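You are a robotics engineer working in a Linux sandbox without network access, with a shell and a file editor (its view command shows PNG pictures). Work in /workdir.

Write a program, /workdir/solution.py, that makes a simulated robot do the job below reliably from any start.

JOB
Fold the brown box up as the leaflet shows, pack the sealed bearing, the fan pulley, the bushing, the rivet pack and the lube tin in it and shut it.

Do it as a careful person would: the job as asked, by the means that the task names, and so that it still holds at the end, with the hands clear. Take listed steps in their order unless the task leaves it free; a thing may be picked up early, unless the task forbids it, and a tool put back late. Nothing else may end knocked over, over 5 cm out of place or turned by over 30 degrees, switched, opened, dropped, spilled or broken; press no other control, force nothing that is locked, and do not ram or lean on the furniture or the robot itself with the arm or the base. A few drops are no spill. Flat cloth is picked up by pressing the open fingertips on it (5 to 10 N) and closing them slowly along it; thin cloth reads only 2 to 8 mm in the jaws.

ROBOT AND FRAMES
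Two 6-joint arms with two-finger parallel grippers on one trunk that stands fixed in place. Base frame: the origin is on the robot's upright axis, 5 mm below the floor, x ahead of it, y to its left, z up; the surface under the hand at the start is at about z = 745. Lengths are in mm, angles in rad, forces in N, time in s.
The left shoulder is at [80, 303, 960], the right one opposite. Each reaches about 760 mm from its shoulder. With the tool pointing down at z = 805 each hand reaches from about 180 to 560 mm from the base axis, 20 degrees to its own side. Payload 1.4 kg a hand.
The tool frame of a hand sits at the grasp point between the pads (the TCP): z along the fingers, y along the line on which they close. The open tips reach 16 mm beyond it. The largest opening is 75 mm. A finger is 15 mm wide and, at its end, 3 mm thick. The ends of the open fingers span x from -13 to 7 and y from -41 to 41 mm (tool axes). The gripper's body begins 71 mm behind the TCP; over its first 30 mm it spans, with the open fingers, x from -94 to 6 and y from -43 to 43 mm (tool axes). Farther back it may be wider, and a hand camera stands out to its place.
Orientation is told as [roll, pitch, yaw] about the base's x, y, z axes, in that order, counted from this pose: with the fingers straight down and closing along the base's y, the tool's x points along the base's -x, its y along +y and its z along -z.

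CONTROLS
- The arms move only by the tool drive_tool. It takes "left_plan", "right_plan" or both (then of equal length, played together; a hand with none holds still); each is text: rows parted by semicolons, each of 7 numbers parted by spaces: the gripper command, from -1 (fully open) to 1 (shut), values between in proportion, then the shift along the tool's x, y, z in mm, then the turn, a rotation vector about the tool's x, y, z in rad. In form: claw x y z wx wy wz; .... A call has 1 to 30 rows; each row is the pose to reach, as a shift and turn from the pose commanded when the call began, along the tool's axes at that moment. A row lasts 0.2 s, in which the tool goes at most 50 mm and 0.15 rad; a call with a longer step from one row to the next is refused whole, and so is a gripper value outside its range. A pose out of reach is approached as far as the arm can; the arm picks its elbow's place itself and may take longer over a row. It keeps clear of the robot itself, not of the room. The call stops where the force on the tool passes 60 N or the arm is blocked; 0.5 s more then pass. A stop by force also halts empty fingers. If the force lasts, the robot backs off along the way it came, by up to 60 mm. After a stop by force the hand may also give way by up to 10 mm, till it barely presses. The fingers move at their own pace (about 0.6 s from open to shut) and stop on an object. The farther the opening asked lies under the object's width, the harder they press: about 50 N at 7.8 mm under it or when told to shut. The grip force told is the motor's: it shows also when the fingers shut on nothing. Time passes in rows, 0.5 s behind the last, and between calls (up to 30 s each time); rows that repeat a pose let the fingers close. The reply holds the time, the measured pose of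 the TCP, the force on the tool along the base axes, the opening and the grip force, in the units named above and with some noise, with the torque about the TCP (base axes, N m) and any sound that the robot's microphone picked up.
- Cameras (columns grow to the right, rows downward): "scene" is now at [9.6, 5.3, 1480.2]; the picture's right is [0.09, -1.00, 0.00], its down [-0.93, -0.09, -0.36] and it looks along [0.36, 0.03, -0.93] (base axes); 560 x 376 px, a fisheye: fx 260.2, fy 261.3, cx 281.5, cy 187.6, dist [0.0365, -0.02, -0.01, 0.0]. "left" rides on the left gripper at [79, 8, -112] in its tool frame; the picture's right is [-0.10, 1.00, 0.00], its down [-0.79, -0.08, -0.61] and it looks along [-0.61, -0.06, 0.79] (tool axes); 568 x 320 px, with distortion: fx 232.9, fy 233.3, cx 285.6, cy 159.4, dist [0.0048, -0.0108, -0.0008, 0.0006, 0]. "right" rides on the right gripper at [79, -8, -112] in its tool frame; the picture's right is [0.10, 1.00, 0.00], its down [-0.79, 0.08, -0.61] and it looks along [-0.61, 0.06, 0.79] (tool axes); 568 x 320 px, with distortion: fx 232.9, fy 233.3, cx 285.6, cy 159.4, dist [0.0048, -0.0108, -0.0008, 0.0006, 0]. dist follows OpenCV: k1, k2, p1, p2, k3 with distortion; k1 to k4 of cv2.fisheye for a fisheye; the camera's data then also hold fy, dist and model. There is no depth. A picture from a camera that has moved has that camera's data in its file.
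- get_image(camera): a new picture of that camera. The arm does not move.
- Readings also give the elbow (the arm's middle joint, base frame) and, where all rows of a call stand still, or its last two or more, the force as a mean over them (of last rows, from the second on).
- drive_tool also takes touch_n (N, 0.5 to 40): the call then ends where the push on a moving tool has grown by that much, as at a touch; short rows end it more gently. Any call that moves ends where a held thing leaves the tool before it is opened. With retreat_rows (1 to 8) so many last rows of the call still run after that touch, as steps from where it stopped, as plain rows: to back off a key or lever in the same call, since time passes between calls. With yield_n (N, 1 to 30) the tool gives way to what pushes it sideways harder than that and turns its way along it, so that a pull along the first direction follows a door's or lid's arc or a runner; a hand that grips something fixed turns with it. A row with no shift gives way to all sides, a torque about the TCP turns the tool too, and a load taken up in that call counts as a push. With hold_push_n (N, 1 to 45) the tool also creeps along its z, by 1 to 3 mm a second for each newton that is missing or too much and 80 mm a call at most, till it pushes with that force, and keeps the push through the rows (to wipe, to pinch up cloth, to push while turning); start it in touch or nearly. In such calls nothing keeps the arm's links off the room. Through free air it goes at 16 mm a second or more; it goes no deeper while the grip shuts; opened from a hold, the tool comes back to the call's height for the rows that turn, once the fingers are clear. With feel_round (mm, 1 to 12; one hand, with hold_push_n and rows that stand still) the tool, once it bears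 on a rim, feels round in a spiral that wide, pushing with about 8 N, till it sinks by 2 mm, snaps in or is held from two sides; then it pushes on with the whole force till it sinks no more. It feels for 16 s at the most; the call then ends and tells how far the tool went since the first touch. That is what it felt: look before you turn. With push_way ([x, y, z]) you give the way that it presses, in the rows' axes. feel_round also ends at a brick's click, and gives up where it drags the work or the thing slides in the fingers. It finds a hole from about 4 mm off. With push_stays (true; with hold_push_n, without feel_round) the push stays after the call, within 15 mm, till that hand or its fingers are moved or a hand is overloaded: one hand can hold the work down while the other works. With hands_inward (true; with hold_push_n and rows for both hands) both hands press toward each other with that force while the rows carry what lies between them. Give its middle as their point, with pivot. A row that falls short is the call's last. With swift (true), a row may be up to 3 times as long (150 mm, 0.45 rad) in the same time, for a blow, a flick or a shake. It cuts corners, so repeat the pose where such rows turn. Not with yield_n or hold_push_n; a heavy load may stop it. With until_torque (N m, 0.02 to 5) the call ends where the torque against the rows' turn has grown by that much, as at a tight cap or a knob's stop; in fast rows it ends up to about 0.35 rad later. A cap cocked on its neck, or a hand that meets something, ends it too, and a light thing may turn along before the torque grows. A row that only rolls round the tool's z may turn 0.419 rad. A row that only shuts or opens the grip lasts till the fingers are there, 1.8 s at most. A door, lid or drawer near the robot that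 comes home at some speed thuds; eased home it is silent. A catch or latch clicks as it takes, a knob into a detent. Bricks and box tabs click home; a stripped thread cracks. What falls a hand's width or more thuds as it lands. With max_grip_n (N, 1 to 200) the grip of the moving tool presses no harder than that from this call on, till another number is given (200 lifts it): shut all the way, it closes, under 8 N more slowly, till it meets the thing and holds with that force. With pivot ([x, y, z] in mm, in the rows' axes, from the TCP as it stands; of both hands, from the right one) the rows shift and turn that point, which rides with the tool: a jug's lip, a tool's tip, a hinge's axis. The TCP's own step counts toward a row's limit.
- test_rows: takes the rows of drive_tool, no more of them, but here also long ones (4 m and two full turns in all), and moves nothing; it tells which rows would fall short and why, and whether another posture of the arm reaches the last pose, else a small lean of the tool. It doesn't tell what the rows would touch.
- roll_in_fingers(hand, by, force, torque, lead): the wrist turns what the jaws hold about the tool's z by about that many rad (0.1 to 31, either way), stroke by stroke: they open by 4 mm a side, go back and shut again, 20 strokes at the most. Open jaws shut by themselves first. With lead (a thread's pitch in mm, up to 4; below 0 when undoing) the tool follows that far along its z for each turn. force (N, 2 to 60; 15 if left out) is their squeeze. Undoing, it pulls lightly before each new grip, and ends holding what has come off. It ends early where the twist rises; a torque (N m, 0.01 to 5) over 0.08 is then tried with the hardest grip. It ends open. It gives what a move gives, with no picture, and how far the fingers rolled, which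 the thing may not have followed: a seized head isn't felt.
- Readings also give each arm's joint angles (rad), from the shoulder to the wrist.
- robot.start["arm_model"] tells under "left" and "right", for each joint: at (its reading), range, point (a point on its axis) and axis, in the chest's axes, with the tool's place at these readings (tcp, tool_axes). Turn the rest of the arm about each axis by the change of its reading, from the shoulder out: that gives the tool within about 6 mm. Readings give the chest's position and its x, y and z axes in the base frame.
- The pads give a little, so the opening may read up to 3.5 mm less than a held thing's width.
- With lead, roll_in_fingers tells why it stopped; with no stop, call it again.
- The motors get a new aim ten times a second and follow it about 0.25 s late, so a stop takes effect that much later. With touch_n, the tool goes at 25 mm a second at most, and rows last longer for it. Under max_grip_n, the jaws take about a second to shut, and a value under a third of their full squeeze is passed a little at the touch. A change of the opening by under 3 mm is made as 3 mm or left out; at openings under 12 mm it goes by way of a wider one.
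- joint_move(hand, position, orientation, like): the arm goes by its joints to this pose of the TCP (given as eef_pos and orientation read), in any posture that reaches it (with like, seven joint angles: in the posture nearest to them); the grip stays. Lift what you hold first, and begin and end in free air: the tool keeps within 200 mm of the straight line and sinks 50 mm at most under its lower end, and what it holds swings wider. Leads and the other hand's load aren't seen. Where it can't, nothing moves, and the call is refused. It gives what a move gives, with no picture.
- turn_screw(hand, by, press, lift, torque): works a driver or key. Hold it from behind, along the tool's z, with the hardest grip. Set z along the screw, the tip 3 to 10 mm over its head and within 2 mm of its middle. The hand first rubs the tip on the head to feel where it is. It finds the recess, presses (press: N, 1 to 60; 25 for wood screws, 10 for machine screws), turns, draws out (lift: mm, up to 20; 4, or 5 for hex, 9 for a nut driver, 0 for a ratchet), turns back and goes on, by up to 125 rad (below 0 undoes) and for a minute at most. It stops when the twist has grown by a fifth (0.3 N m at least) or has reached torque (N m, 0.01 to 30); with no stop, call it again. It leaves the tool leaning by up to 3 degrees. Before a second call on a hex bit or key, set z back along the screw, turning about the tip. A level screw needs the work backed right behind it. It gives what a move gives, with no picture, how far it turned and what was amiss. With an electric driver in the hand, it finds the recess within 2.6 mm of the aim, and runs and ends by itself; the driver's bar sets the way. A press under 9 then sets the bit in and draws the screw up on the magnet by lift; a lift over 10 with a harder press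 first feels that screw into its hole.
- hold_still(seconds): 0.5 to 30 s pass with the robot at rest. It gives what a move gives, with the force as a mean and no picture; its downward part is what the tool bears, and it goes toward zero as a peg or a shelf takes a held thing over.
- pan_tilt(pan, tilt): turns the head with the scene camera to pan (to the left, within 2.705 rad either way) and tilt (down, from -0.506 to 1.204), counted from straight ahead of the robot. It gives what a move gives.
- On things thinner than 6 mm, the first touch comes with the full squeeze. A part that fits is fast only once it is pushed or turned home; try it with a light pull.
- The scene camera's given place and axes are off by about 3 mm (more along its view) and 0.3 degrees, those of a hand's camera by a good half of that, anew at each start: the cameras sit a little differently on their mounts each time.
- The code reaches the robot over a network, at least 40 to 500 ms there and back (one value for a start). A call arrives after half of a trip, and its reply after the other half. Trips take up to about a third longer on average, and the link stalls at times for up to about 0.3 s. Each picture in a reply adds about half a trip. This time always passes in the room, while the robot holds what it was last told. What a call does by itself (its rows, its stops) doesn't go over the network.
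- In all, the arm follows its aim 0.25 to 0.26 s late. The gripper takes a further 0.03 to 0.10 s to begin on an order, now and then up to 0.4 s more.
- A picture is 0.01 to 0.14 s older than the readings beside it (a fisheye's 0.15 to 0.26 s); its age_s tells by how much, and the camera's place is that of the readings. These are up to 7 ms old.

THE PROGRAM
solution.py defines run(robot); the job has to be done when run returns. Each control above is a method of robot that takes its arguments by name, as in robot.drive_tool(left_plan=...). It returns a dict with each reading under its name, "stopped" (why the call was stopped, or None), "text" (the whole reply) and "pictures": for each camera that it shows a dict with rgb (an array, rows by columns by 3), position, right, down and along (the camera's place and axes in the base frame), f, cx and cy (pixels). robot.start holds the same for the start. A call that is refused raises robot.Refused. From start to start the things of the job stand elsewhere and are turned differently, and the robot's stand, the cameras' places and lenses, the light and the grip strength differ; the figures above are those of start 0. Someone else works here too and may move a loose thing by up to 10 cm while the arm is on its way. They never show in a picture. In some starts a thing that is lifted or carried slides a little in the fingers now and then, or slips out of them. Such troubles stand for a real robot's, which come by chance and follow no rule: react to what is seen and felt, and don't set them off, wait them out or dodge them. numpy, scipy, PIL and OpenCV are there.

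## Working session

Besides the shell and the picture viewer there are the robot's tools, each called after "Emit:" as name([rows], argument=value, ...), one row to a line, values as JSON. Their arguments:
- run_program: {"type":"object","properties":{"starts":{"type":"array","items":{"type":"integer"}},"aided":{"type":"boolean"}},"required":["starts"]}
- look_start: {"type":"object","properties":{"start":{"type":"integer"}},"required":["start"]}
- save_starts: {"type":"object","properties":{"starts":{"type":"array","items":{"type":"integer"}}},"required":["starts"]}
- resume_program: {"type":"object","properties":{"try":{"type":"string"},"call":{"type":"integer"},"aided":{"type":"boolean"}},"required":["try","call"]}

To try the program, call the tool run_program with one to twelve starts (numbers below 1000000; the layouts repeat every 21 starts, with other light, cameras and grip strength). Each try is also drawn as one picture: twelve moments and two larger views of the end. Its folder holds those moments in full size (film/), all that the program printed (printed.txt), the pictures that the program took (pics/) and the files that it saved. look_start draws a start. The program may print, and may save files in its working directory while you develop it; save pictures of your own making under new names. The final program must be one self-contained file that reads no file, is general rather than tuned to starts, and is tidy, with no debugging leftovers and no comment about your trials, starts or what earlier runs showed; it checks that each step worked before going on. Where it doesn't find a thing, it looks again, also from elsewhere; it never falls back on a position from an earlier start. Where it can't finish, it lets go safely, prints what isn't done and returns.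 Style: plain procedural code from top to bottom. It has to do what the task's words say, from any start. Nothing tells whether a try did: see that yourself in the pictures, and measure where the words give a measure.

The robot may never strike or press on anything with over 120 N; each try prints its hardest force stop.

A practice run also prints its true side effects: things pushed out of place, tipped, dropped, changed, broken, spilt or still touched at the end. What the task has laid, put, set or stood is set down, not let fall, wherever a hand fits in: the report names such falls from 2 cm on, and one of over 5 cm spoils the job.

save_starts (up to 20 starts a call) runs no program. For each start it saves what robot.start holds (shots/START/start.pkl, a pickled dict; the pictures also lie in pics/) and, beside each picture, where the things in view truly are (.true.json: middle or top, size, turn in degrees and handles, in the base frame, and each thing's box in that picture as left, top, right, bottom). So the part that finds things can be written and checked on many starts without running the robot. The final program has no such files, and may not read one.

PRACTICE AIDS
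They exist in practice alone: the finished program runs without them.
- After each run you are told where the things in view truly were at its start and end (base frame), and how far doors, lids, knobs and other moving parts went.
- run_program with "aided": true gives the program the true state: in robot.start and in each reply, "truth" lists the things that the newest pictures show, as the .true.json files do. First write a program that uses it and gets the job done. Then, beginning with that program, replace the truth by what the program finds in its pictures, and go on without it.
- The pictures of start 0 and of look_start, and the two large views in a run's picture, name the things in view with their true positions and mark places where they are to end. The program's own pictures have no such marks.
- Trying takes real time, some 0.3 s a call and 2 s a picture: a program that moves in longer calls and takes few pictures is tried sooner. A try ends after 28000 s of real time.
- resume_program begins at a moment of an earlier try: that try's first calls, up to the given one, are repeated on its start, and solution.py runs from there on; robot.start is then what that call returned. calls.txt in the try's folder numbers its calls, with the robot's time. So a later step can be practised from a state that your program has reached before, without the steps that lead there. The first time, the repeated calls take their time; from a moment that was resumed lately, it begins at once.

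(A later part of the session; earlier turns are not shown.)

```bash
cd /workdir && cat src/i_work.py src/j_fold.py
```

```text
# ---------------------------------------------------------------- placing the box and the hands

HOLD_GAP = 60.0
GOOD_RATING = 2.6
PITCHES = np.arange(-20, 41, 10) * DEG


def holding(spots, press):
    """The task of pressing both fingertips on flat card, at one of these places in the box frame."""
    def keys(x, y, heading, pitch):
        point = place(box_point(x, y, CARD / 2), hand_axes(blend(EX, EY, heading), pitch),
                      fingertip(0, pitch), HOLD_GAP, -press * EZ)
        return [shifted(point, 70 * EZ), shifted(point, 0), point]

    options = [(*spot, heading, pitch) for spot, heading, pitch
               in product(spots, np.arange(0, 360, 30) * DEG, vec(-20, 15, 35) * DEG)]
    return options, keys, lambda x, y, *_: spots[x, y]


def swept_blocks(arm, points):
    return [ball for p, R, _, _ in points for ball in arm_blocks(arm, true_joints_for(arm, p, R))]


def plan_hands(task, helping, moving, parts):
    """The best rating, arm and options for a task and for the other hand's task that helps it."""
    best = 0, None, None, None
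    for rating, arm, option in ranked(*task, blocks=parts, touched=card_blocks(moving), count=5):
        if not helping:
            return rating, arm, option, None
        if best[0] > rating - 0.1:
            break
        keys = task[1](*option)
        guarded = [ball for p, R, gap, force in keys
                   for ball in guard_blocks(arm, true_joints_for(arm, p, R), gap, force)]
        blocks = parts + card_blocks(flat_panels()) + swept_blocks(arm, keys)
        for second, _, help_option in ranked(*helping, [other(arm)], blocks, guarded=guarded):
            both = max(min(rating, second) + 0.2 * (rating + second - 6), 0.01)
            if both > best[0]:
                best = both, arm, option, help_option
    return best


def pose_change(start, end):
    return np.concatenate([(end - start)[..., :2], wrap(end - start)[..., 2:]], -1)


def pose_distance(start, end):
    return norm(pose_change(start, end) * [1, 0.7, 170])


def card_on_way(poses, count):
    """Points of the card at so many stages of a slide to each of these poses."""
    stages = world.x[POSE] + np.linspace(0, pose_change(world.x[POSE], poses), count)
    origin, R = box_pose()
    points = (card_points(world.x, SLAB_POINTS[::4], SLAB_PANEL[::4]) - origin) @ R
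    return points @ turn(EZ, -stages[..., 2]) + (stages * [1, 1, 0] + origin * EZ)[..., None, :]


def slide_effort():
    """What a slide costs; it is more trouble with a flat or a laden box."""
    return 3 if not upright_walls() else 1 if world.packed else 0.3


def reachable_poses(pull):
    """The present pose and those that the box can be slid to, each with a cost that pulls toward the work pose."""
    poses = world.work_pose + vec(*product(range(-150, 121, 25), range(-320, 321, 40), np.arange(-50, 51, 10) * DEG))
    points = card_on_way(poses, 4)
    room = distance(points, fixed_blocks()).min(-1)
    overhang = (off_table(points[-1]) * (points[-1, ..., 2] < table_height() + 6)).max(-1)
    steady = np.maximum(off_table(points[-1].mean(-2)), off_table(poses) + 30) < -70
    usable = (room.min(0) > np.minimum(room[0], 20) - 2) & (room[-1] > 20) & steady
    in_way = sum((norm(points[1:, usable] - world.parts[name].centre).min((0, 2)) < 52)
                 * (20 if name in world.unmovable else 0.1) for name in loose_parts())
    efforts = slide_effort() + np.maximum(overhang[usable] - 30, 0) / 150
    poses = np.vstack([world.x[POSE], poses[usable]])
    return poses, pull * pose_distance(poses, world.work_pose) / 200 + np.r_[0, in_way + efforts]


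def best_pose(tasks, rating_here, pull):
    """Where the box had best be for one hand's task or for both hands' tasks."""
    poses, costs = reachable_poses(pull)
    shapes = [(*stack([keys(*option) for option in options])[:2], vec(*[cost(*option) for option in options]))
              for options, keys, cost in tasks]

    def in_reach(pose, arm, p, R, option_costs):
        change, origin = pose_change(poses[0], pose), box_pose()[0]
        turning = turn(EZ, change[2])
        ease = joint_ease(arm, true_joints_for(arm, (p - origin) @ turning.T + origin + change * [1, 1, 0],
                                               turning @ R))
        return ((2 + np.minimum(ease, 1) - option_costs) * (ease > 0)).max()

    hopes, best, best_value, trials = GOOD_RATING - costs, poses[0], -9, 0
    while trials < 30 and hopes.max() > best_value + 0.02:
        k = hopes.argmax()
        reach = vec(*[[in_reach(poses[k], arm, *shape) for arm in world.arms] for shape in shapes])
        bound = np.minimum(reach[0], reach[1:, ::-1].min(0, initial=3)).max()
        if bound > 0 and bound - costs[k] < hopes[k] - 0.01:
            hopes[k] = bound - costs[k]
            continue
        if bound > 0:
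            move_box(poses[k])
            rating, trials = min(rating_here(), GOOD_RATING), trials + 1
            move_box(poses[0])
            if rating > 0 and rating - costs[k] > best_value:
                best, best_value = poses[k], rating - costs[k]
            hopes = np.minimum(hopes, max(rating, 1.5) + pose_distance(poses, poses[k]) / 60 - costs)
        hopes[k] = -np.inf
    return best


def upright_walls():
    return [name for name in WALLS if angle_of(name) > 70 * DEG]


def slide_box(pose):
    """Take the box to this x, y and yaw: by an upright wall or, while it has none, by pressing on its floor."""
    start, origin, walls = world.x[POSE], box_pose()[0].copy(), upright_walls()
    change = pose_change(start, pose)

    def at(option, share, held=True):
        wall, along, flip, pitch = option
        if walls:
            angle = angle_of(walls[wall])
            p, R, gap, force = crease_point(walls[wall], option[1:], 0, polar(26, angle), angle - 88 * DEG,
                                            0.0 if held else 26.0)
        else:
            p, R, gap, force = crease_point(WALLS[wall], option[1:], 0, (-100, CARD / 2), 0.0, 75.0, (0, -12 * held))
        turning = turn(EZ, share * change[2])
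        return origin + share * change * [1, 1, 0] + turning @ (p - origin), turning @ R, gap, force

    def keys(*option):
        return [shifted(at(option, 0, False), 55 * EZ)] + [at(option, share) for share in (0, 0.5, 1)]

    options = [(wall, *option) for wall in range(len(walls or WALLS)) for option in crease_options((-45, 0, 45))]
    arm, option = choose("slide the box", options, keys, lambda _, *option: crease_cost(*option),
                         blocks=part_blocks(*world.packed), touched=card_blocks(FRONT))
    travel(arm, keys(*option)[0])
    move(arm, at(option, 0, False), step=10, free=True)
    move(arm, at(option, 0), hold=4, max_grip_n=25)
    move(arm, *[at(option, share) for share in np.linspace(0, 1, 7)[1:]], step=10, hold=2, free=bool(walls))
    move(arm, at(option, 1, False), hold=3)
    move_box(start + change)
    move(arm, shifted(arm.aim, 40 * EZ), shifted(arm.aim, 70 * EZ, 75.0), step=12)
    leave(arm)


def place_box(tasks, rating_here, pull=1.0):
    for _ in range(4):
        pose = best_pose(tasks, rating_here, pull)
        if pose_distance(world.x[POSE], pose) < 8:
            break
        log("slide", pose * [1, 1, 1 / DEG])  # DEV
        if make_room([block(point, (0, 0, 0), pad=15) for point in card_on_way(pose, 4)[1:].reshape(-1, 3)]):
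            slide_box(pose)


def plan_work(what, task, helping=None, moving=()):
    """The arm and the options for a task and its helping task, with the parts that hinder them put aside."""
    unhindered, arm, option, _ = plan_hands(task, helping, moving, [])
    plan = plan_hands(task, helping, moving, part_blocks())
    if plan[0] < min(unhindered, GOOD_RATING) - 0.2:
        make_room(swept_blocks(arm, task[1](*option)))
        plan = plan_hands(task, helping, moving, part_blocks())
    if not plan[0]:
        raise Failed("the arms have no room to " + what)
    log("plan", what, plan[1].hand[0], np.round(plan[2], 1).tolist(), np.round(plan[3] or [], 1).tolist(), round(plan[0] - 2, 2))  # DEV
    return plan[1:]


def take_places(what, task, helping=None, moving=()):
    """Place the box for a task, put the helping hand in its place and bring the other to its start."""
    place_box([task, helping] if helping else [task], lambda: plan_hands(task, helping, moving, [])[0])
    arm, option, help_option = plan_work(what, task, helping, moving)
    if helping:
        first, *others = helping[1](*help_option)
        travel(other(arm), first)
        move(other(arm), *others)
    travel(arm, task[1](*option)[0])
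    look(arm)
    return arm, option


def work(arm, points, step=6.0, **options):
    """Follow a path while the holding hand leans against its sideways force."""
    path, holder = through(arm.aim, points, step), other(arm)
    p, R, gap, force = holder.aim
    leaning = [(p, R, gap, np.r_[-0.8 * point[3][:2], force[2:]]) for point in path]
    play_joints([track(arm, path), track(holder, leaning)], **options)
    arm.aim, holder.aim = path[-1], leaning[-1]


def bend(arm, points, stride=5):
    """Work along points a few at a time, and adjust their forces by how far the hand lags or leads."""
    effort = 1.0
    efforts = []  # DEV
    for first in range(0, len(points), stride):
        work(arm, [(p, R, gap, force * np.repeat((effort, 1), 3))
                   for p, R, gap, force in points[first:first + stride]], 9)
        q = true_joints(arm)
        push = joint_loads(arm, q, arm.aim[3])[1]
        behind = push @ (true_joints_for(arm, *arm.aim[:2]) - q) / (push @ (push / STIFFNESS) + 0.02)
        efforts.append("%.1f %s" % (effort * (1 + behind), trs(world.last)))  # DEV
        effort = np.clip(effort * (1 + 0.7 * behind), 0.4, 1.8)
    log(" | ".join(efforts))  # DEV


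def leave(arm):
    """Take both hands away from the box."""
    rest(arm)
    holder = other(arm)
    if not at_rest(holder):
        move(holder, shifted(holder.aim, 0), shifted(holder.aim, 70 * EZ), step=20)
        rest(holder)
    take_stock()


# ---------------------------------------------------------------- folding

SET = 0.59                      # the share of a fold that stays when it has been held for some seconds
PINCH_PRESS = 33.0


def crease_point(name, option, finger, spot, roll, gap, force=(0, 0), skew=0.0):
    """The jaws lie across a crease, with the tip of the outer (1) or inner (-1) finger at a spot.

    The spot and the force are counted outward and upward from the crease; the roll leans the hand inward.
    """
    along, flip, pitch = option
    hinge, axis, outward, up = hinge_frame(name)
    R = turn(axis, roll) @ turn(EZ, flip * skew) @ hand_axes(flip * outward, pitch)
    return place(hinge + along * axis + spot[0] * outward + spot[1] * up, R,
                 fingertip(finger * flip * gap / 2, pitch), gap, force[0] * outward + force[1] * up)


def crease_options(alongs, *more):
    return list(product(alongs, (1, -1), PITCHES, *more))


def crease_cost(along, flip, pitch, roll=-0.35):
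    return abs(along) / 200 + abs(pitch - 0.2) / 2 + abs(roll + 0.35) / 2


def polar(radius, angle):
    return radius * vec(np.cos(angle), np.sin(angle))


def pinch_point(name, option, anchor, roll, gap, press=0.0, order=None, push=0.0):
    """The inner fingertip stands this far inside a crease, and the hand is rolled about it.

    The jaws are a little askew, so that the outer finger meets the card's edge with its lowest corner.
    """
    p, R, _, force = crease_point(name, option, -1, (-anchor, CARD / 2), roll, gap, (-push, -press), 2.5 * DEG)
    return p, R, order or gap, force


def pinch_task(name, width, roll):
    def keys(*option):
        return [shifted(pinch_point(name, option, 67 - width, 15 * DEG, 75), 55 * EZ),
                pinch_point(name, option, 67 - width, 0, 75, PINCH_PRESS),
                pinch_point(name, option, 67 - width, roll, 65, PINCH_PRESS - 4),
                pinch_point(name, option, 45, 28 * DEG, 25, PINCH_PRESS - 4)]

    return crease_options((-25, 0, 25)), keys, lambda along, _, pitch: abs(along) / 200 + abs(pitch - 0.05) / 2


def meet_edge(arm, at, flip):
    """Close the outer fingertip onto a flat edge, just clear of the table, and set it down there."""
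    def tilt():
        return flip * tool_pose(arm)[1][2, 1]

    def tilt_to(goal):
        way = np.sign(goal - tilt())
        step = true_joints_for(arm, *at(0.01 * way, 75)[:2]) - true_joints_for(arm, *at(0, 75)[:2])
        steps.append("%.1f/" % (75 * tilt()))  # DEV
        for _ in range(12):
            if way * (goal - tilt()) > 0:
                send_rows([arm], np.array([[np.r_[arm.command + step, arm.gap]]]))
                steps.append("." )  # DEV

    steps = []  # DEV
    tilt_to(min(tilt(), -2.2 / 75))
    on_table = tilt()
    tilt_to(on_table + 0.25 / 75)
    grip(arm, grip(arm, 45, 9) - 3, 17)
    tilt_to(min(tilt(), on_table + 0.1 / 75))
    log("  tilt", "".join(steps) + "%.1f" % (75 * tilt()), arm.read_grip)  # DEV
    return tilt()


def pinch(arm, name, option, width, start, angle, roll):
    """One stroke toward an angle: one fingertip pins the card while the other carries the panel's edge over.

    Returns the angle that the stroke should have reached, or 0 if the edge got away at once.
    """
    anchor, flat = min(67 - width * np.cos(start), 48), start < 21 * DEG

    def at(*arguments):
        return pinch_point(name, option, anchor, *arguments)

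    def slant(now):
        return np.arcsin(np.minimum(np.sin(start) + anchor / width * np.sin(now), 0.995))

    def span(now):
        return anchor * np.cos(now) + width * np.cos(slant(now))

    tilt, push = (-3.6 if flat else 2) / 75, world.edge_push
    move(arm, shifted(at(0, 75), 45 * EZ), shifted(at(tilt, 75), 8 * EZ), step=10, free=True)
    move(arm, *[at(tilt, 75, press) for press in (0, 4, PINCH_PRESS)], step=3)
    if flat:
        # Only friction lifts a flat edge: the jaws keep closing, to squeeze as hard as the inner fingertip holds.
        rolls = np.linspace(meet_edge(arm, at, option[1]) + DEG, roll, 22)
        first = arm.read_gap  # DEV
        gaps = span(rolls) + np.clip(arm.read_gap - span(0), -8, 3)
        orders = gaps - np.interp(rolls / DEG, (-1, 3, 12, 30), (6.2, 7.5, 10, 14))
        play(arm, [at(now, gap, PINCH_PRESS + push, order, push) for now, gap, order in zip(rolls, gaps, orders)],
             hold=2, max_grip_n=30)
        caught = arm.read_grip > 1
    else:
        caught = grip(arm, 45, 9) > 47 or start > 40 * DEG
        first = arm.read_gap  # DEV
        least = anchor * np.cos(roll) + max(width * np.cos(angle - roll), 2) + 1
        move(arm, *[at(now, span(now), PINCH_PRESS, max(span(now) - 14, least), push / 3)
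                    for now in np.linspace(0, roll, 8)[1:]], step=8, hold=2, max_grip_n=11)
    reached = min(roll + slant(roll), angle) * caught
    slid = (at(roll, arm.read_gap)[0] - tool_pose(arm)[0]) @ hinge_frame(name)[2]
    if slid > 15:
< truncated lines 327-422 >
...pull, wall + np.pi / 2))

    def under(option, away):
        slope = max(wall + hem, 50 * DEG)
        edge = polar(55, wall) + polar(46, wall + hem) - (0, CARD / 2)
        spot = edge - polar(min((edge[1] - 1) / np.sin(slope), 22), slope) + away
        return crease_point("front wall", option, 1, spot, slope - np.pi / 2, 36)

    def keys(*option):
        return [under(option, (35, 45)), under(option, (2, 0)), at(option, 60 * DEG, 40),
                at(option, 90 * DEG)]

    arm, option = take_places("raise the front wall", (crease_options((-25, 0, 25)), keys, crease_cost),
                              holding(FLOOR_SPOTS, 25), FRONT)
    wall, hem = front_angles()
    if wall + hem < 8 * DEG:
        raise Failed("the inner wall lies flat")
    move(arm, under(option, (24, 1)), step=10, free=True)
    move(arm, under(option, (1, 0)), step=5)
    show(arm, "under", fingertip(option[1] * 18, option[2]))  # DEV
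    work(arm, between(arm.aim, at(option, wall), 8), max_grip_n=30, hold=2)
    show(arm, "clamp %s" % arm.read_gap, fingertip(0, option[2]))  # DEV
    if arm.read_gap < 1:
        for name in FRONT[1:]:
            expect(name, 0, 2 * DEG)
        raise Failed("the fingers missed the inner wall")
    bend(arm, [at(option, now, pull=3.5) for now in np.linspace(wall + 0.1, 90 * DEG, 15)])
    wait(7)
    work(arm, [at(option, now * DEG) for now in (80, 70, 60)], 12)
    grip(arm, 40, 30)
    move(arm, shifted(arm.aim, 45 * EZ, 75))
    expect("front wall", 48 * DEG)
    expect("inner wall", hem)
    look(arm)
    leave(arm)


HEM_ROLL = -28 * DEG
RAIL, RAIL_PITCH = vec(-84, 0, -66), -28 * DEG      # the gripper's far rail, and the pitch that sets it on a wall


def hem_push(option, wall, hem, effort=1.0, away=(0, 0)):
    """The inner fingertip pushes on the inner wall, and the outer finger is just outside the front wall."""
    slope = (wall + hem) / DEG
    spot = polar(55, wall) + polar(35, wall + hem) + polar(CARD / 2, wall + hem - np.pi / 2) + away
    gap = np.interp(slope, (180, 200), (42, 35))
    force = effort * polar(np.interp(slope, (100, 170, 205), (1.5, 7, 12)), min(slope + 100, 270) * DEG)
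    return crease_point("front wall", option, -1, spot, HEM_ROLL, gap, force)


def hem_squeeze(option, share):
    """The outer fingertip stays on the front wall while the jaws shut and the hand comes upright."""
    roll = (1 - share) * HEM_ROLL
    return crease_point("front wall", option, 1, (CARD / 2, 23), roll, 36 - 27 * share, polar(14, roll - np.pi / 2))


def hem_press(option, press, gap=0.0):
    """The jaws are round the doubled front wall, and the gripper's rail presses on its top."""
    p, R, _, force = crease_point("front wall", (*option[:2], RAIL_PITCH), 0, (-3.5, 17), 0.0, gap, (0, -press))
    return p, R, gap, np.r_[force[:3], RAIL]


def roll_hem():
    """Push the inner wall over the ears, squeeze it against the front wall and press its tabs home."""
    wall, hem = front_angles()

    def keys(*option):
        return [hem_push(option, wall, hem, 0, (15, lift)) for lift in (45, 5)] \
            + [hem_push(option, np.pi / 2, np.pi / 2), hem_squeeze(option, 1), hem_press(option, 50)]

    options = [(-flip * along, flip, pitch) for along, flip, pitch in crease_options((40, 55))]
    arm, option = take_places("roll the inner wall over", (options, keys, lambda _, __, pitch: abs(pitch) / 2),
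                              holding(FLOOR_SPOTS, 22), FRONT + FRONT_EARS)
    move(arm, keys(*option)[1], step=10, free=True, max_grip_n=200)
    hems = np.maximum(np.linspace(55 * DEG, 120 * DEG, 14), hem)
    work(arm, [hem_push(option, *state) for state in np.linspace((wall, hem, 0.5), (82 * DEG, hems[0], 1), 8)]
         + [hem_push(option, 85 * DEG, now) for now in hems], 9, hold=3)
    for effort in (1.4, 1.8):
        hem_state(arm, "down")  # DEV
        if tool_point(arm, fingertip(0, option[2]))[2] > box_point(0, 0, 35)[2]:
            work(arm, [hem_push(option, 85 * DEG, hems[-1], effort)], hold=4)
    hem_state(arm, "down")  # DEV
    squeezes = [hem_squeeze(option, share) for share in np.linspace(0, 1, 9)]
    work(arm, [(p, R, (gap - 4) * (gap > 16), force) for p, R, gap, force in squeezes], 4, hold=10)
    hem_state(arm, "squeeze")  # DEV
    if 5 < arm.read_gap < 21:
        lock_hem(arm, option)
    move(arm, shifted(arm.aim, 0))
    move(arm, shifted(arm.aim, 0, 40.0 if world.locked else 75.0), hold=2, max_grip_n=30)
    move(arm, shifted(arm.aim, 70 * EZ), step=10)
    angles = (90, 82, 98, 90, 90, 89, 89) if world.locked else (50, 25, 72)
    for name, angle in zip(FRONT + FRONT_EARS + WALLS[:2], angles):
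        expect(name, angle * DEG, DEG if world.locked else 7 * DEG)
    leave(arm)


def lock_hem(arm, option):
    """Squeeze the walls together, ease the grip so that they can slide in it, and press till the tabs click."""
    clicks = world.clicks
    work(arm, [hem_press(option, 6)], 4, hold=2, max_grip_n=4)
    for _ in range(3):
        work(arm, [hem_press(option, 4)], hold=9, max_grip_n=200)
        hem_state(arm, "tight")  # DEV
        for force in (14, 26, 36, 45, 54, 54):
            work(arm, [hem_press(option, force)], hold=9, max_grip_n=4)
            hem_state(arm, "press %d" % force)  # DEV
            if world.clicks - clicks >= 2:
                world.locked = True
                return


def lid_angles():
    return vec(world.x[crease("back wall")], world.x[crease("lid")])


def lid_ridge(wall, lid):
    """Where the flap's crease is, counted from the back wall's crease."""
    return polar(48, wall) + polar(173, wall + lid)


TRAY_SPOTS = {(x, y): abs(x) / 200 for x in (-30, 0, 30) for y in (-40, -20, 0, 30)}


def lift_lid():
    """Lift the lid by its upright flap, so that a finger gets under it."""
    flap, top = world.x[crease("flap")], 70 * DEG

    def at(option, slope, gap):
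        roll = max(slope + flap - 92 * DEG, -40 * DEG)
        spot = lid_ridge(0.8 * slope, 0.2 * slope) + polar(18, slope + flap) + polar(min(gap / 2, 9), roll)
        return crease_point("back wall", option, 1, spot, roll, gap)

    def keys(*option):
        first = at(option, 0, 30)
        return [shifted(first, -55 * first[1][:, 2]), first, at(option, top, 0)]

    arm, option = take_places("lift the lid", (crease_options((-25, 0, 25)), keys, crease_cost),
                              holding(TRAY_SPOTS, 15), LID)
    move(arm, at(option, 0, 30), step=10, free=True)
    grip(arm, 0, 20)
    work(arm, [at(option, now, 0) for now in np.linspace(0, top, 10)], 15)
    wait(7)
    work(arm, [at(option, now, 0) for now in np.linspace(top, 0.35 * top, 6)], 15)
    grip(arm, 40, 20)
    move(arm, shifted(arm.aim, -50 * arm.aim[1][:, 2], 75))
    expect("back wall", 26 * DEG)
    expect("lid", 0, 3 * DEG)
    look(arm)
    leave(arm)


def lid_push(option, angles, away=0.0, force=(0, 0), gap=0.0):
    """A fingertip lies against the lid's outer face near the flap; the other one takes over as the lid sinks."""
    along, twist, pitch = option
    hinge, axis, outward, up = hinge_frame("back wall")
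    slope = np.sum(angles)
    lean = np.interp(slope / DEG, (20, 90), (36, 25)) * DEG
    spot = lid_ridge(*angles) - polar(26, max(slope, np.pi / 2 - lean)) + polar(CARD / 2 + away, slope - np.pi / 2)
    R = turn(axis, -lean - 17 * DEG * abs(np.sin(twist))) @ turn(outward, pitch) @ turn(EZ, twist) @ hand_axes(-axis)
    first, second = (vec(6 * np.cos(twist), side * np.sign(twist) * gap / 2, 16) for side in (1, -1))
    normal = blend(outward, up, slope - np.pi / 2)
    sunk = max(normal @ R @ (first - second), 0)
    tip = hinge + along * axis + spot[0] * outward + max(spot[1], 14) * up + sunk * normal
    return tip - R @ first, R, gap, np.r_[force[0] * outward + force[1] * up, second if sunk else first]


LID_OPTIONS = list(product((-20, 0, 20), vec(-90, -60, -30, 0, 30, 60, 90) * DEG, vec(-25, -12, 0, 12, 25) * DEG))


def lid_cost(along, _, pitch):
    return abs(along) / 100 + abs(pitch) / 2


def raise_back():
    """Push the lid up from behind till the back wall stands, and keep it there to set the creases."""
    start, end = np.minimum(lid_angles(), vec(20, 0) * DEG), vec(90, 25) * DEG

    def keys(*option):
        first = lid_push(option, start, 12)
        return [shifted(first, 45 * hinge_frame("back wall")[2] + 15 * EZ), first,
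                lid_push(option, end / 2), lid_push(option, end)]

    arm, option = take_places("raise the back wall", (LID_OPTIONS, keys, lid_cost), holding(TRAY_SPOTS, 15), LID)
    move(arm, keys(*option)[1], step=10, free=True)
    work(arm, [lid_push(option, now) for now in np.r_[np.linspace(start, (end[0], 15 * DEG), 14), [end]]], 14)
    wait(9)
    work(arm, [lid_push(option, now) for now in np.linspace(end, 0.4 * end, 8)], 25)
    move(arm, shifted(arm.aim, 60 * hinge_frame("back wall")[2]))
    expect("back wall", 48 * DEG)
    expect("lid", 11 * DEG, 4 * DEG)
    leave(arm)


def straddle(option, slope, ahead, depth, force=(0, 0), gap=58.0, finger=1, slid=0.0):
    """The inner fingertip lies on the sloping lid; the outer one is this far ahead of its end and under its face."""
    tilt = np.arcsin(depth / gap)
    spot = (slid - 183, 48) + polar(173 + ahead, slope * DEG) + polar(CARD / 2 - depth, slope * DEG + np.pi / 2)
    if finger < 0:
        spot = spot - polar(gap, slope * DEG - tilt)
    return crease_point("front wall", option, finger, spot, slope * DEG - tilt, gap, force)


def front_stop(option, away=0.0, height=30.0):
    """The shut fingers stand against the outside of the front wall."""
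    return crease_point("front wall", option, 0, (5 + away, height), -38 * DEG, 0.0)


def back_stop(option, away=0.0, push=0.0, height=26.0):
    """The shut fingers lean against the top of the back wall."""
    hinge, axis, outward, up = hinge_frame("back wall")
    R = turn(axis, -7 * DEG) @ turn(outward, option[2]) @ hand_axes(-np.sign(option[1]) * outward)
    return place(hinge + (10 + away) * outward + (height + 20) * up, R, vec(-6, 0, -4), 0.0,
                 -push * (outward + 0.35 * up))


OVER = vec(90, 45) * DEG


def swing_keys(*option):
    first = lid_push(option, np.minimum(lid_angles(), vec(45, 8) * DEG), 20, gap=55)
    return [shifted(first, 45 * hinge_frame("back wall")[2]), first, lid_push(option, OVER, gap=55),
            lid_push(option, vec(90, 62) * DEG, gap=55), back_stop(option, 0, 10)]


def tuck_keys(*option):
    return [front_stop(option, 30, 70), front_stop(option), straddle(option, 42, 32, 24),
            straddle(option, 12, -10, 30, (-8, -2)), straddle(option, 0, 12, -8, (0, -14), 75, -1)]


SWING = [option for option in LID_OPTIONS if abs(option[1]) > 1], swing_keys, lid_cost
TUCK = crease_options([0]), tuck_keys, crease_cost


def plan_shutting(parts):
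    """The rating, arm and option for the hand in front of the box, and those for the hand behind it."""
    return [(ranked(*task, [arm], parts, card_blocks(LID)) or [(0, arm, None)])[0]
            for task, arm in ((TUCK, world.front_arm), (SWING, other(world.front_arm)))]


def place_for_shutting(pull):
    place_box([TUCK, SWING], lambda: min(plan[0] for plan in plan_shutting([])), pull)


def tuck_flap(front, grasp, back, option):
    """Bend the flap against the hand behind the box, lower it behind the front wall and press the lid home.

    The box slides easily and the creases differ, so the hand behind tells where the box is, and the forces
    are adjusted step by step by how far the hand in front lags.
    """
    outward, force, slid = hinge_frame("back wall")[2], vec(0, 2), 0.0

    def both(front_point, back_point, rows):
        room = 0 if front.in_step and back.in_step else 10 * outward        # they came too close
        play_joints([track(front, between(front.aim, front_point, rows)),
                     track(back, [(p + room, *others) for p, *others in between(back.aim, back_point, rows)])])
        front.aim, back.aim = front_point, back_point
        lid_state(front, back, force)  # DEV

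    def step(slope, ahead, depth, rows=2):
        nonlocal force, slid
        both(straddle(grasp, slope, ahead, depth, -force, slid=slid), back_stop(option, -6, force[0] + 2), rows)
        slid = lag(back, back_stop(option, -2)) @ outward
        wanted = [straddle(grasp, slope, ahead, depth, finger=finger, slid=slid) for finger in (1, -1)]
        lags = vec(lag(front, wanted[0]) @ outward, -lag(front, wanted[1])[2])
        force = np.clip(force + 0.33 * np.clip(lags, -8, 8), (0, 1), (18, 14))
        return lags

    step(21, 32, 25, 5)
    force[0] = 0
    for ahead in (16, 6, -2):
        step(21, ahead, 28)
    for ahead in (-7, -10, -13):
        for _ in range(5):
            if step(20, ahead, 28)[0] < 2.5:
                break
        if any(step(slope, ahead, 27)[1] < 3 and slope < 10 for slope in (16, 12, 9, 9, 9, 9)):
            break
    both(straddle(grasp, 6, -2, 16, (-0.8 * force[0], -10), 62, slid=slid), back.aim, 3)
    for press in (14, 19, 24):
        slid = lag(back, back_stop(option, -2)) @ outward + 8
        both(straddle(grasp, 0, 12, -8, (0, -press), 75, -1, slid), back_stop(option, -slid, 6), 5)
        if lag(front, front.aim)[2] > -4:
            break
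    wait(8)
    slid = lag(back, back_stop(option)) @ outward
    both(front.aim, back_stop(option, -slid, 2), 3)
    both(shifted(front.aim, 0), back.aim, 5)
    both(shifted(front.aim, 50 * EZ), back.aim, 5)
    move_box(world.x[POSE] - (lag(back, back_stop(option)) @ outward) * outward)


def shut_lid():
    """Swing the lid over, take it over with the other hand and tuck its flap in."""
    place_for_shutting(0.3)
    (_, front, grasp), (_, back, option) = plan_shutting(part_blocks())
    if not (grasp and option):
        raise Failed("the arms have no room to shut the lid")
    log("plan shut", np.round(grasp, 1), np.round(option, 1))  # DEV
    start = np.minimum(lid_angles(), vec(45, 8) * DEG)
    travel(front, front_stop(grasp, 30, 70))
    move(front, front_stop(grasp), max_grip_n=40)
    travel(back, swing_keys(*option)[0])
    look(back)
    move(back, swing_keys(*option)[1], step=10, free=True)
    move(back, *[lid_push(option, now, gap=55) for now in np.linspace(start, OVER, 8)[1:]],
         lid_push(option, vec(90, 62) * DEG, 0, (0, -2), 55), step=14)
    expect("back wall", 90 * DEG, DEG)
    expect("lid", 62 * DEG)
    look(back)
    move(front, front_stop(grasp, 30), front_stop(grasp, 35, 150), straddle(grasp, 42, 32, 30), step=20)
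    move(front, straddle(grasp, 21, 32, 24, (0, -1), finger=-1), step=8)
    move(back, shifted(back.aim, 25 * EZ + 20 * hinge_frame("back wall")[2]), back_stop(option, 40, height=80),
         back_stop(option, 25), step=15)
    take_view(back)  # DEV
    tuck_flap(front, grasp, back, option)
    move(back, back_stop(option), back_stop(option, 40), back_stop(option, 50, height=80), step=6)
    for name in LID[:2]:
        expect(name, np.pi / 2)
    expect("flap", 85 * DEG)
    leave(back)
```

```bash
cd /workdir && sed -n '/^    slid = (at(roll/,/^    def under/p' src/j_fold.py; cat runs/089_start61/log.txt | cut -c1-230
```

```text
    slid = (at(roll, arm.read_gap)[0] - tool_pose(arm)[0]) @ hinge_frame(name)[2]
    if slid > 15:
        world.most_push = max(push - 2, -2)
    world.edge_push = min(push + 3 * (flat and (slid < -12 or not reached)), world.most_push)
    lever = anchor + min(slid + 3, 0)
    if reached and lever > 36 and angle > roll + np.pi / 2:
        gap = (lever * np.sin(angle) + CARD / 2 * (1 + np.cos(angle))) / np.sin(angle - roll)
        move(arm, at(roll, gap, PINCH_PRESS, gap - 2), step=3, hold=2, max_grip_n=25)
        reached = angle
    if reached == angle:
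        wait(8)
    show(arm, "pinch %.0f %s%d %s want %.0f" % (anchor, "pe"[int(flat)], push, vec(first, arm.read_gap, arm.read_grip, slid), reached / DEG), fingertip(-option[1] * arm.read_gap / 2, option[2]))  # DEV
    move(arm, at(roll - 3 * DEG, 75, 20), at(roll - 11 * DEG, 75, 3), shifted(at(15 * DEG, 75), 6 * EZ), step=5)
    move(arm, shifted(at(15 * DEG, 75), 55 * EZ), free=True)
    if not arm.in_step:
        take_control(arm)
    world.strokes[name].append(reached)
    return reached


def fold_panel(name, angle):
    """Fold a panel to an angle, stroke by stroke."""
    width = PANELS[name].width * world.x[SIZE]
    arm, option = take_places("fold the " + name, pinch_task(name, width, 31 * DEG))
    pose, strokes = world.x[POSE], world.strokes[name]
    for _ in range(8):
        lifted = strokes[-1] or angle_of(name) > 33 * DEG
        start = np.clip(angle_of(name), 0, (90 if lifted else 5) * DEG)
        reached = pinch(arm, name, option, width, start, angle, 31 * DEG)
        expect(name, max(strokes) * (SET if angle in strokes else 0.5), (7 if reached else 15) * DEG)
        look(arm)
        if reached == angle or pose_distance(pose, world.x[POSE]) > 25:
            break
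    if strokes.count(angle) > 1 and angle_of(name) > SET * angle / 2:
        world.x[crease(name)] = SET * angle         # seen edge-on, an upright panel shows its angle poorly
    leave(arm)


def lift_inner_wall():
    arm, option = take_places("lift the inner wall", pinch_task("wall top", 53, 42 * DEG))
    start = max(front_angles()[1], 0)
    expect("wall top", 0, 2 * DEG)
    expect("inner wall", max(start, 0.4 * pinch(arm, "wall top", option, 53, start, 75 * DEG, 42 * DEG)))
    look(arm)
    leave(arm)


EAR_SPOTS = {(x, y): 0.2 * (y < 0) for x in (-50, 0, 50) for y in (-155, 200, 280)}


def fold_ear(name, angle):
    """Take an ear loosely between the jaws from above and twist it round its crease, with its side wall upright."""
    side = PANELS[name].parent
    start, first_side = angle_of(name), angle_of(side)

    def at(option, now, gap=8.0, side_angle=np.pi / 2):
        flip, lean, heading = option
        hinge, axis, outward, inward = hinge_frame(name, with_angles({side: side_angle}))
        along = blend(outward, inward, now)
        R = turn(blend(EX, EY, heading), lean) @ hand_axes(flip * unit(cross(along, EZ)))
        return place(hinge + 37 * along, R, vec(-8, 0, 16), gap + 20 * abs(R[:, 1] @ axis))

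    def keys(*option):
        first = at(option, start, 30, first_side)
        return [shifted(first, 55 * EZ), first] + [at(option, now) for now in np.linspace(start, angle, 4)[1:]]

    options = list(product((1, -1), vec(0, 7, 14, 20) * DEG, np.arange(-150, -29, 30) * DEG))
    arm, option = take_places("fold the " + name, (options, keys, lambda _, lean, __: 2 * lean),
                              holding(EAR_SPOTS, 18), [name])
    move(arm, keys(*option)[1], at(option, start), step=10, hold=1, free=True, max_grip_n=40)
    work(arm, [at(option, now) for now in np.linspace(start, angle, 19)], 14)
    show(arm, "ear", vec(-8, 0, 16))  # DEV
    wait(7)
    stays = SET * (angle - 5 * DEG)
    work(arm, [at(option, now, gap) for now, gap in np.linspace((angle, 8), (stays, 36), 8)[1:]], 16)
    move(arm, shifted(arm.aim, 40 * EZ), shifted(arm.aim, 60 * EZ, 75))
    expect(name, stays)
    expect(side, 79 * DEG, 5 * DEG)
    look(arm)
    leave(arm)


def front_angles():
    wall, top, inner = (world.x[crease(name)] for name in FRONT)
    return wall, top + inner


FLOOR_SPOTS = {(x, y): abs(x) / 400 + 0.25 * (y > 90) for x in (-30, 0, 30) for y in (25, 50, 70, 115)}


def raise_front():
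    """Take the lifted inner wall between the pads and carry it up till the front wall stands."""
    wall, hem = front_angles()

    def at(option, wall, gap=0.0, pull=0.0):
        slope = 48 * DEG + wall / 2
        return crease_point("front wall", option, 1, polar(55, wall) + polar(27, slope), slope - np.pi / 2, gap,
                            polar(pull, wall + np.pi / 2))

    def under(option, away):
blank 0.61
leaflet 0.82 [706. -228.] table -12 292 716 -704 1256
cal [0.8 0.9 0.9 0.9 1. 0.9 1. 0.9]
cal [0.8 0.9 0.9 0.9 0.8 0. 1. 0.9]
leaflet 0.85 [698. -232.] table -12 292 708 -696 1240
saw rivet pack [758. 164.] 0.83
saw lube tin [447. 172.] 0.82
saw sealed bearing [546. -428.] 0.72
saw fan pulley [389. -562.] 0.72
saw bushing [524. -600.] 0.71
## 56 fold the left side t136
plan fold the left side r [0.0,1.0,0.2] [] 0.94
L59 0.97 @443,-210,-27 err4,2,2,0
tilt -2.9/-2.9/...-3.0/-3.0 15.9
 pinch 19 e3 [66.9 52.4 16.8 -6.4] want 43 tip -89,3,6 F -4,0,28 Ls=40 box=(445,-214,748,-27,0)
L71 0.93 Ls18
tilt -2.8/-2.8/...-2.9/-2.9 12.3
 pinch 22 e3 [66. 45.8 14.4 -9.4] want 64 tip -90,2,5 F -5,0,28 Ls=56 box=(453,-216,748,-26,0)
L83 0.93 Ls28 @455,-215,-26
 pinch 25 p3 [67.6 54.5 6.8 0.5] want 78 tip -76,2,6 F -1,1,31 Ls=75
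L91 0.93 Ls38
 pinch 29 p3 [67.6 40. 0. -0.9] want 100 tip -73,1,6 F -1,-1,27 Ls=102
L99 0.93 Ls53
 pinch 38 p3 [56.8 23.9 7.4 -4.8] want 142 tip -69,-1,6 F -4,1,28 Lbe=-12 Lfe=-12 Ls=140
L109 0.93 Ls84
## 113 fold the right side t249
slide [410. -120. -13.]
park lube tin l [447. 171.5 748.2 0. 0.3] [550. 350. 748.2 1.6 0.3]
carry 38.26654653634273
see lube tin 0.72 [1. 4.5] 46.0 err [3. 5.]
 at tip -183,357,-3 F 0,-1,7 Lbe=1 Lfe=1 Ls=83
see lube tin 0.08 [-11. 16.] 50.0 err [-67. -32.]
miss [2.9 -4.1 -0. ]
width 0.0
TROUBLE the jaws did not get the lube tin
L127 0.95 T5(0) I4(0) Fl3 Rw3
saw lube tin [504. 226.] 0.82
## 127 fold the right side t278
slide [385. -160. -13.]
choose slide the box r [0.0,0.0,1.0,0.2] 0.99
L137 0.92 @388,-161,-13
plan fold the right side r [0.0,-1.0,0.0] [] 0.98
tilt -3.4/-3.4/.-4.3/-4.3 15.6
 pinch 19 e3 [57.5 43.7 9.6 -14.7] want 44 tip 98,-6,6 F 7,0,27 Rs=36 box=(378,-160,748,-14,0)
L150 0.94 Rs16 @377,-155,-14
tilt -3.5/-3.5/.-4.3/-4.3 16.5
CUT stopped in row 21 (right hand): the force on the tool passed its limit at 60 N (the readings are from after the stop); the commanded pose is now the measured one
TROUBLE a move was cut short: stopped in row 21 (right hand): the force on the tool passed its limit at 60 N (the readings are from after the stop); the commanded pose is now the measured one
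L165 0.96 Ls80 Rs18 F-3(0) @364,-147,-15
## 165 fold the right side t363
plan fold the right side r [0.0,-1.0,0.0] [] 0.98
tilt -3.2/-3.2/...-3.9/-3.9 14.6
 pinch 21 e6 [62.1 41.6 11.8 -10.2] want 64 tip 91,-9,7 F 8,0,30 Rs=55 box=(348,-143,748,-16,0)
L180 0.94 Rs30(25) @351,-140,-16
 pinch 25 p6 [70.2 55.7 9.8 0.5] want 81 tip 76,-8,7 F 0,1,34 Rs=77
L188 0.94 Rs37
 pinch 29 p6 [62.8 42.6 2.4 -6.6] want 98 tip 80,-5,7 F 3,0,31 Rs=94
L196 0.96 Rs49
 pinch 36 p6 [64.4 35.2 0.1 -4.7] want 115 tip 71,-5,7 F 4,2,32 Rs=113
L204 0.94 Rs58
 pinch 41 p6 [45.8 26.9 6.7 -2.2] want 142 tip 63,-7,7 F 1,0,36 Rbe=-13 Rfe=-13 Rs=141
L214 0.93 Rs84
## 218 fold the left front ear t478
slide [410. -120. -3.]
park lube tin l [504.5 225.5 748.2 0. 0.3] [450. 375. 748.2 1.6 0.3]
carry 38.26654653634273
see lube tin 0.68 [1.5 2.5] 46.0 err [2. 4.]
 at tip 44,404,-4 F -3,0,4 
see lube tin 0.48 [0. -1.] 46.0 err [2. 3.]
miss [1.7 -2. -0. ]
width 48.1
 put tip -58,518,-4 F 0,0,2 Rfe=1
see lube tin 0.56 [-1. 0.] 46.0 err [-1. 3.]
choose slide the box r [1.0,0.0,-1.0,0.5] 0.84
L243 0.91 @416,-122,-3
plan fold the left front ear r [-1.0,0.0,-2.6] [0.0,280.0,0.0,-0.3] 1.0
 ear tip -80,-55,25 F 3,1,0 Lfe=139 Ls=85 box=(411,-125,748,-4,0)
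L256 0.89 Ls76(83) Lfe82
## 262 fold the right front ear t588
plan fold the right front ear r [1.0,0.0,-2.6] [0.0,200.0,5.8,0.6] 1.0
 ear tip 82,-56,27 F -2,-1,0 Rbe=1 Rfe=141 Rs=81
L275 0.90 Rfe84
## 281 fold the left back ear t644
plan fold the left back ear r [-1.0,0.0,-2.6] [50.0,280.0,3.1,-0.3] 0.31
L286 0.79 @422,-123,-2 err11,1,2,2
 ear tip -70,81,25 F 3,4,-1 Lbe=104 Ls=90
L293 0.92 Ls79 Lbe52 @418,-123,-3 err4,2,2,0
## 299 fold the left back ear t694
plan fold the left back ear l [-1.0,0.0,-2.6] [50.0,-155.0,0.0,-0.3] 0.76
 ear tip -91,50,24 F 3,-5,-1 Lbe=155 Lfe=82 Ls=78 Rfe=84 box=(414,-126,748,-4,0)
L311 0.88 Ls75 Lbe90
## 317 fold the right back ear t744
plan fold the right back ear l [1.0,0.3,-2.1] [-50.0,-155.0,0.0,-0.3] 0.09
 ear tip 70,76,27 F -4,4,1 Lbe=92 Rbe=105 Rs=88
L329 0.93 Rbe62
## 335 fold the right back ear t794
plan fold the right back ear r [1.0,0.2,-1.0] [0.0,280.0,0.0,0.3] 0.41
 ear tip 82,47,21 F -1,-1,2 B=3 Rbe=150 box=(416,-125,753,-4,3)
L347 0.90 Rbe90
## 353 fold the front wall t844
plan lift the inner wall r [0.0,-1.0,0.2] [] 0.94
tilt -3.0/-3.0/.......-2.5/......-3.0 15.8
CUT stopped in row 24 (right hand): the held thing left the tool; the commanded pose is now the measured one
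 pinch 14 e6 [67.6 46.5 3.1 -2.1] want 60 tip -2,-128,3 F 0,0,2 I=40 Rbe=89 Rfe=77 Rs=81 T=9 box=(418,-112,748,-4,0)
L380 0.95 Rfe84(77) T0 I23(18) @421,-108,-3
## 384 fold the front wall t895
plan raise the front wall r [0.0,-1.0,0.2] [-30.0,50.0,0.5,0.6] 0.81
 under tip 1,-181,-1 F 3,-2,-2 B=0 I=18 T=1 box=(418,-109,748,-4,0)
 clamp 2.3 tip 3,-165,23 F -4,1,2 I=37 T=7
0.8 F=28 I=27 | 0.9 F=55 I=20 Rfe=80 T=4 | 1.0 F=82 I=13 Lfe=87 Rfe=88 T=0
L401 0.94 Rfe84 F46
## 407 lock the inner wall t950
slide [410. -120. -13.]
choose slide the box r [0.0,0.0,1.0,0.2] 0.99
L417 0.95 @408,-122,-13
plan roll the inner wall over r [55.0,-1.0,0.0] [0.0,115.0,1.0,0.3] 0.7
L422 0.91 Rs83(79)
CUT stopped in row 30 (right hand): the held thing left the tool; the commanded pose is now the measured one
 down tip [-49. 16. 35.] rail [30. -23. 107.] gap 35.4 4.1 F [-1. 3. 13.] [89.7,12.1,108.2,82.2] (403.0,-123.0,748.0,-13.0,0)
 down tip [-49. 15. 32.] rail [30. -24. 105.] gap 35.9 5.3 F [1. 7. 12.] [89.5,14.3,113.1,83.2] (403.0,-123.0,748.0,-13.0,0)
 down tip [-49. 15. 32.] rail [30. -24. 105.] gap 35.9 5.3 F [1. 7. 12.] [89.5,14.3,113.1,83.2] (403.0,-123.0,748.0,-13.0,0)
 squeeze tip [-48. 6. 24.] rail [30. 5. 106.] gap 8.3 35.1 F [-1. 1. 13.] [90.6,56.7,122.2,87.7] (403.0,-123.0,748.0,-13.0,0)
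 tight tip [-53. 5. 24.] rail [55. 5. 61.] gap 8.3 35.2 F [-1. -1. 8.] [90.5,59.1,120.3,87.9] (403.0,-123.0,748.0,-13.0,0)
 press 14 tip [-51. 5. 25.] rail [56. 4. 62.] gap 8.3 35.2 F [3. 0. 15.] [90.5,59.1,120.3,87.9] (403.0,-123.0,748.0,-13.0,0)
 press 26 tip [-54. 5. 26.] rail [54. 3. 62.] gap 8.5 35.5 F [8. 1. 28.] [90.5,59.4,120.0,87.9] (403.0,-123.0,748.0,-13.0,0)
 press 36 tip [-55. 4. 26.] rail [53. 3. 61.] gap 8.5 35.5 F [8. 2. 38.] [90.5,59.6,119.8,88.0] (403.0,-123.0,748.0,-14.0,0)
 press 45 tip [-55. 5. 27.] rail [53. 3. 62.] gap 8.5 35.6 F [3. 1. 48.] [90.5,59.9,119.5,88.0] (403.0,-123.0,748.0,-14.0,0)
 press 54 tip [-55. 4. 29.] rail [53. 3. 64.] gap 8.5 35.5 F [2. 1. 56.] [90.5,60.3,119.2,88.0] (403.0,-123.0,748.0,-14.0,0)
CUT stopped in row 3 (right hand): the force on the tool passed its limit at 61 N (the readings are from after the stop); the commanded pose is now the measured one
TROUBLE a move was cut short: stopped in row 3 (right hand): the force on the tool passed its limit at 61 N (the readings are from after the stop); the commanded pose is now the measured one
POOR 0.43
L448 0.43 Ls72(87) Rs45(87) Lfe89 Rfe84(89) Rbe94(89) F94(86) T-3(41) I8(96) B25(2) Lid-25 Fl-8 Rw75 @335,-304,-7 err68,-28,-139,1
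## 448 end t1054
```

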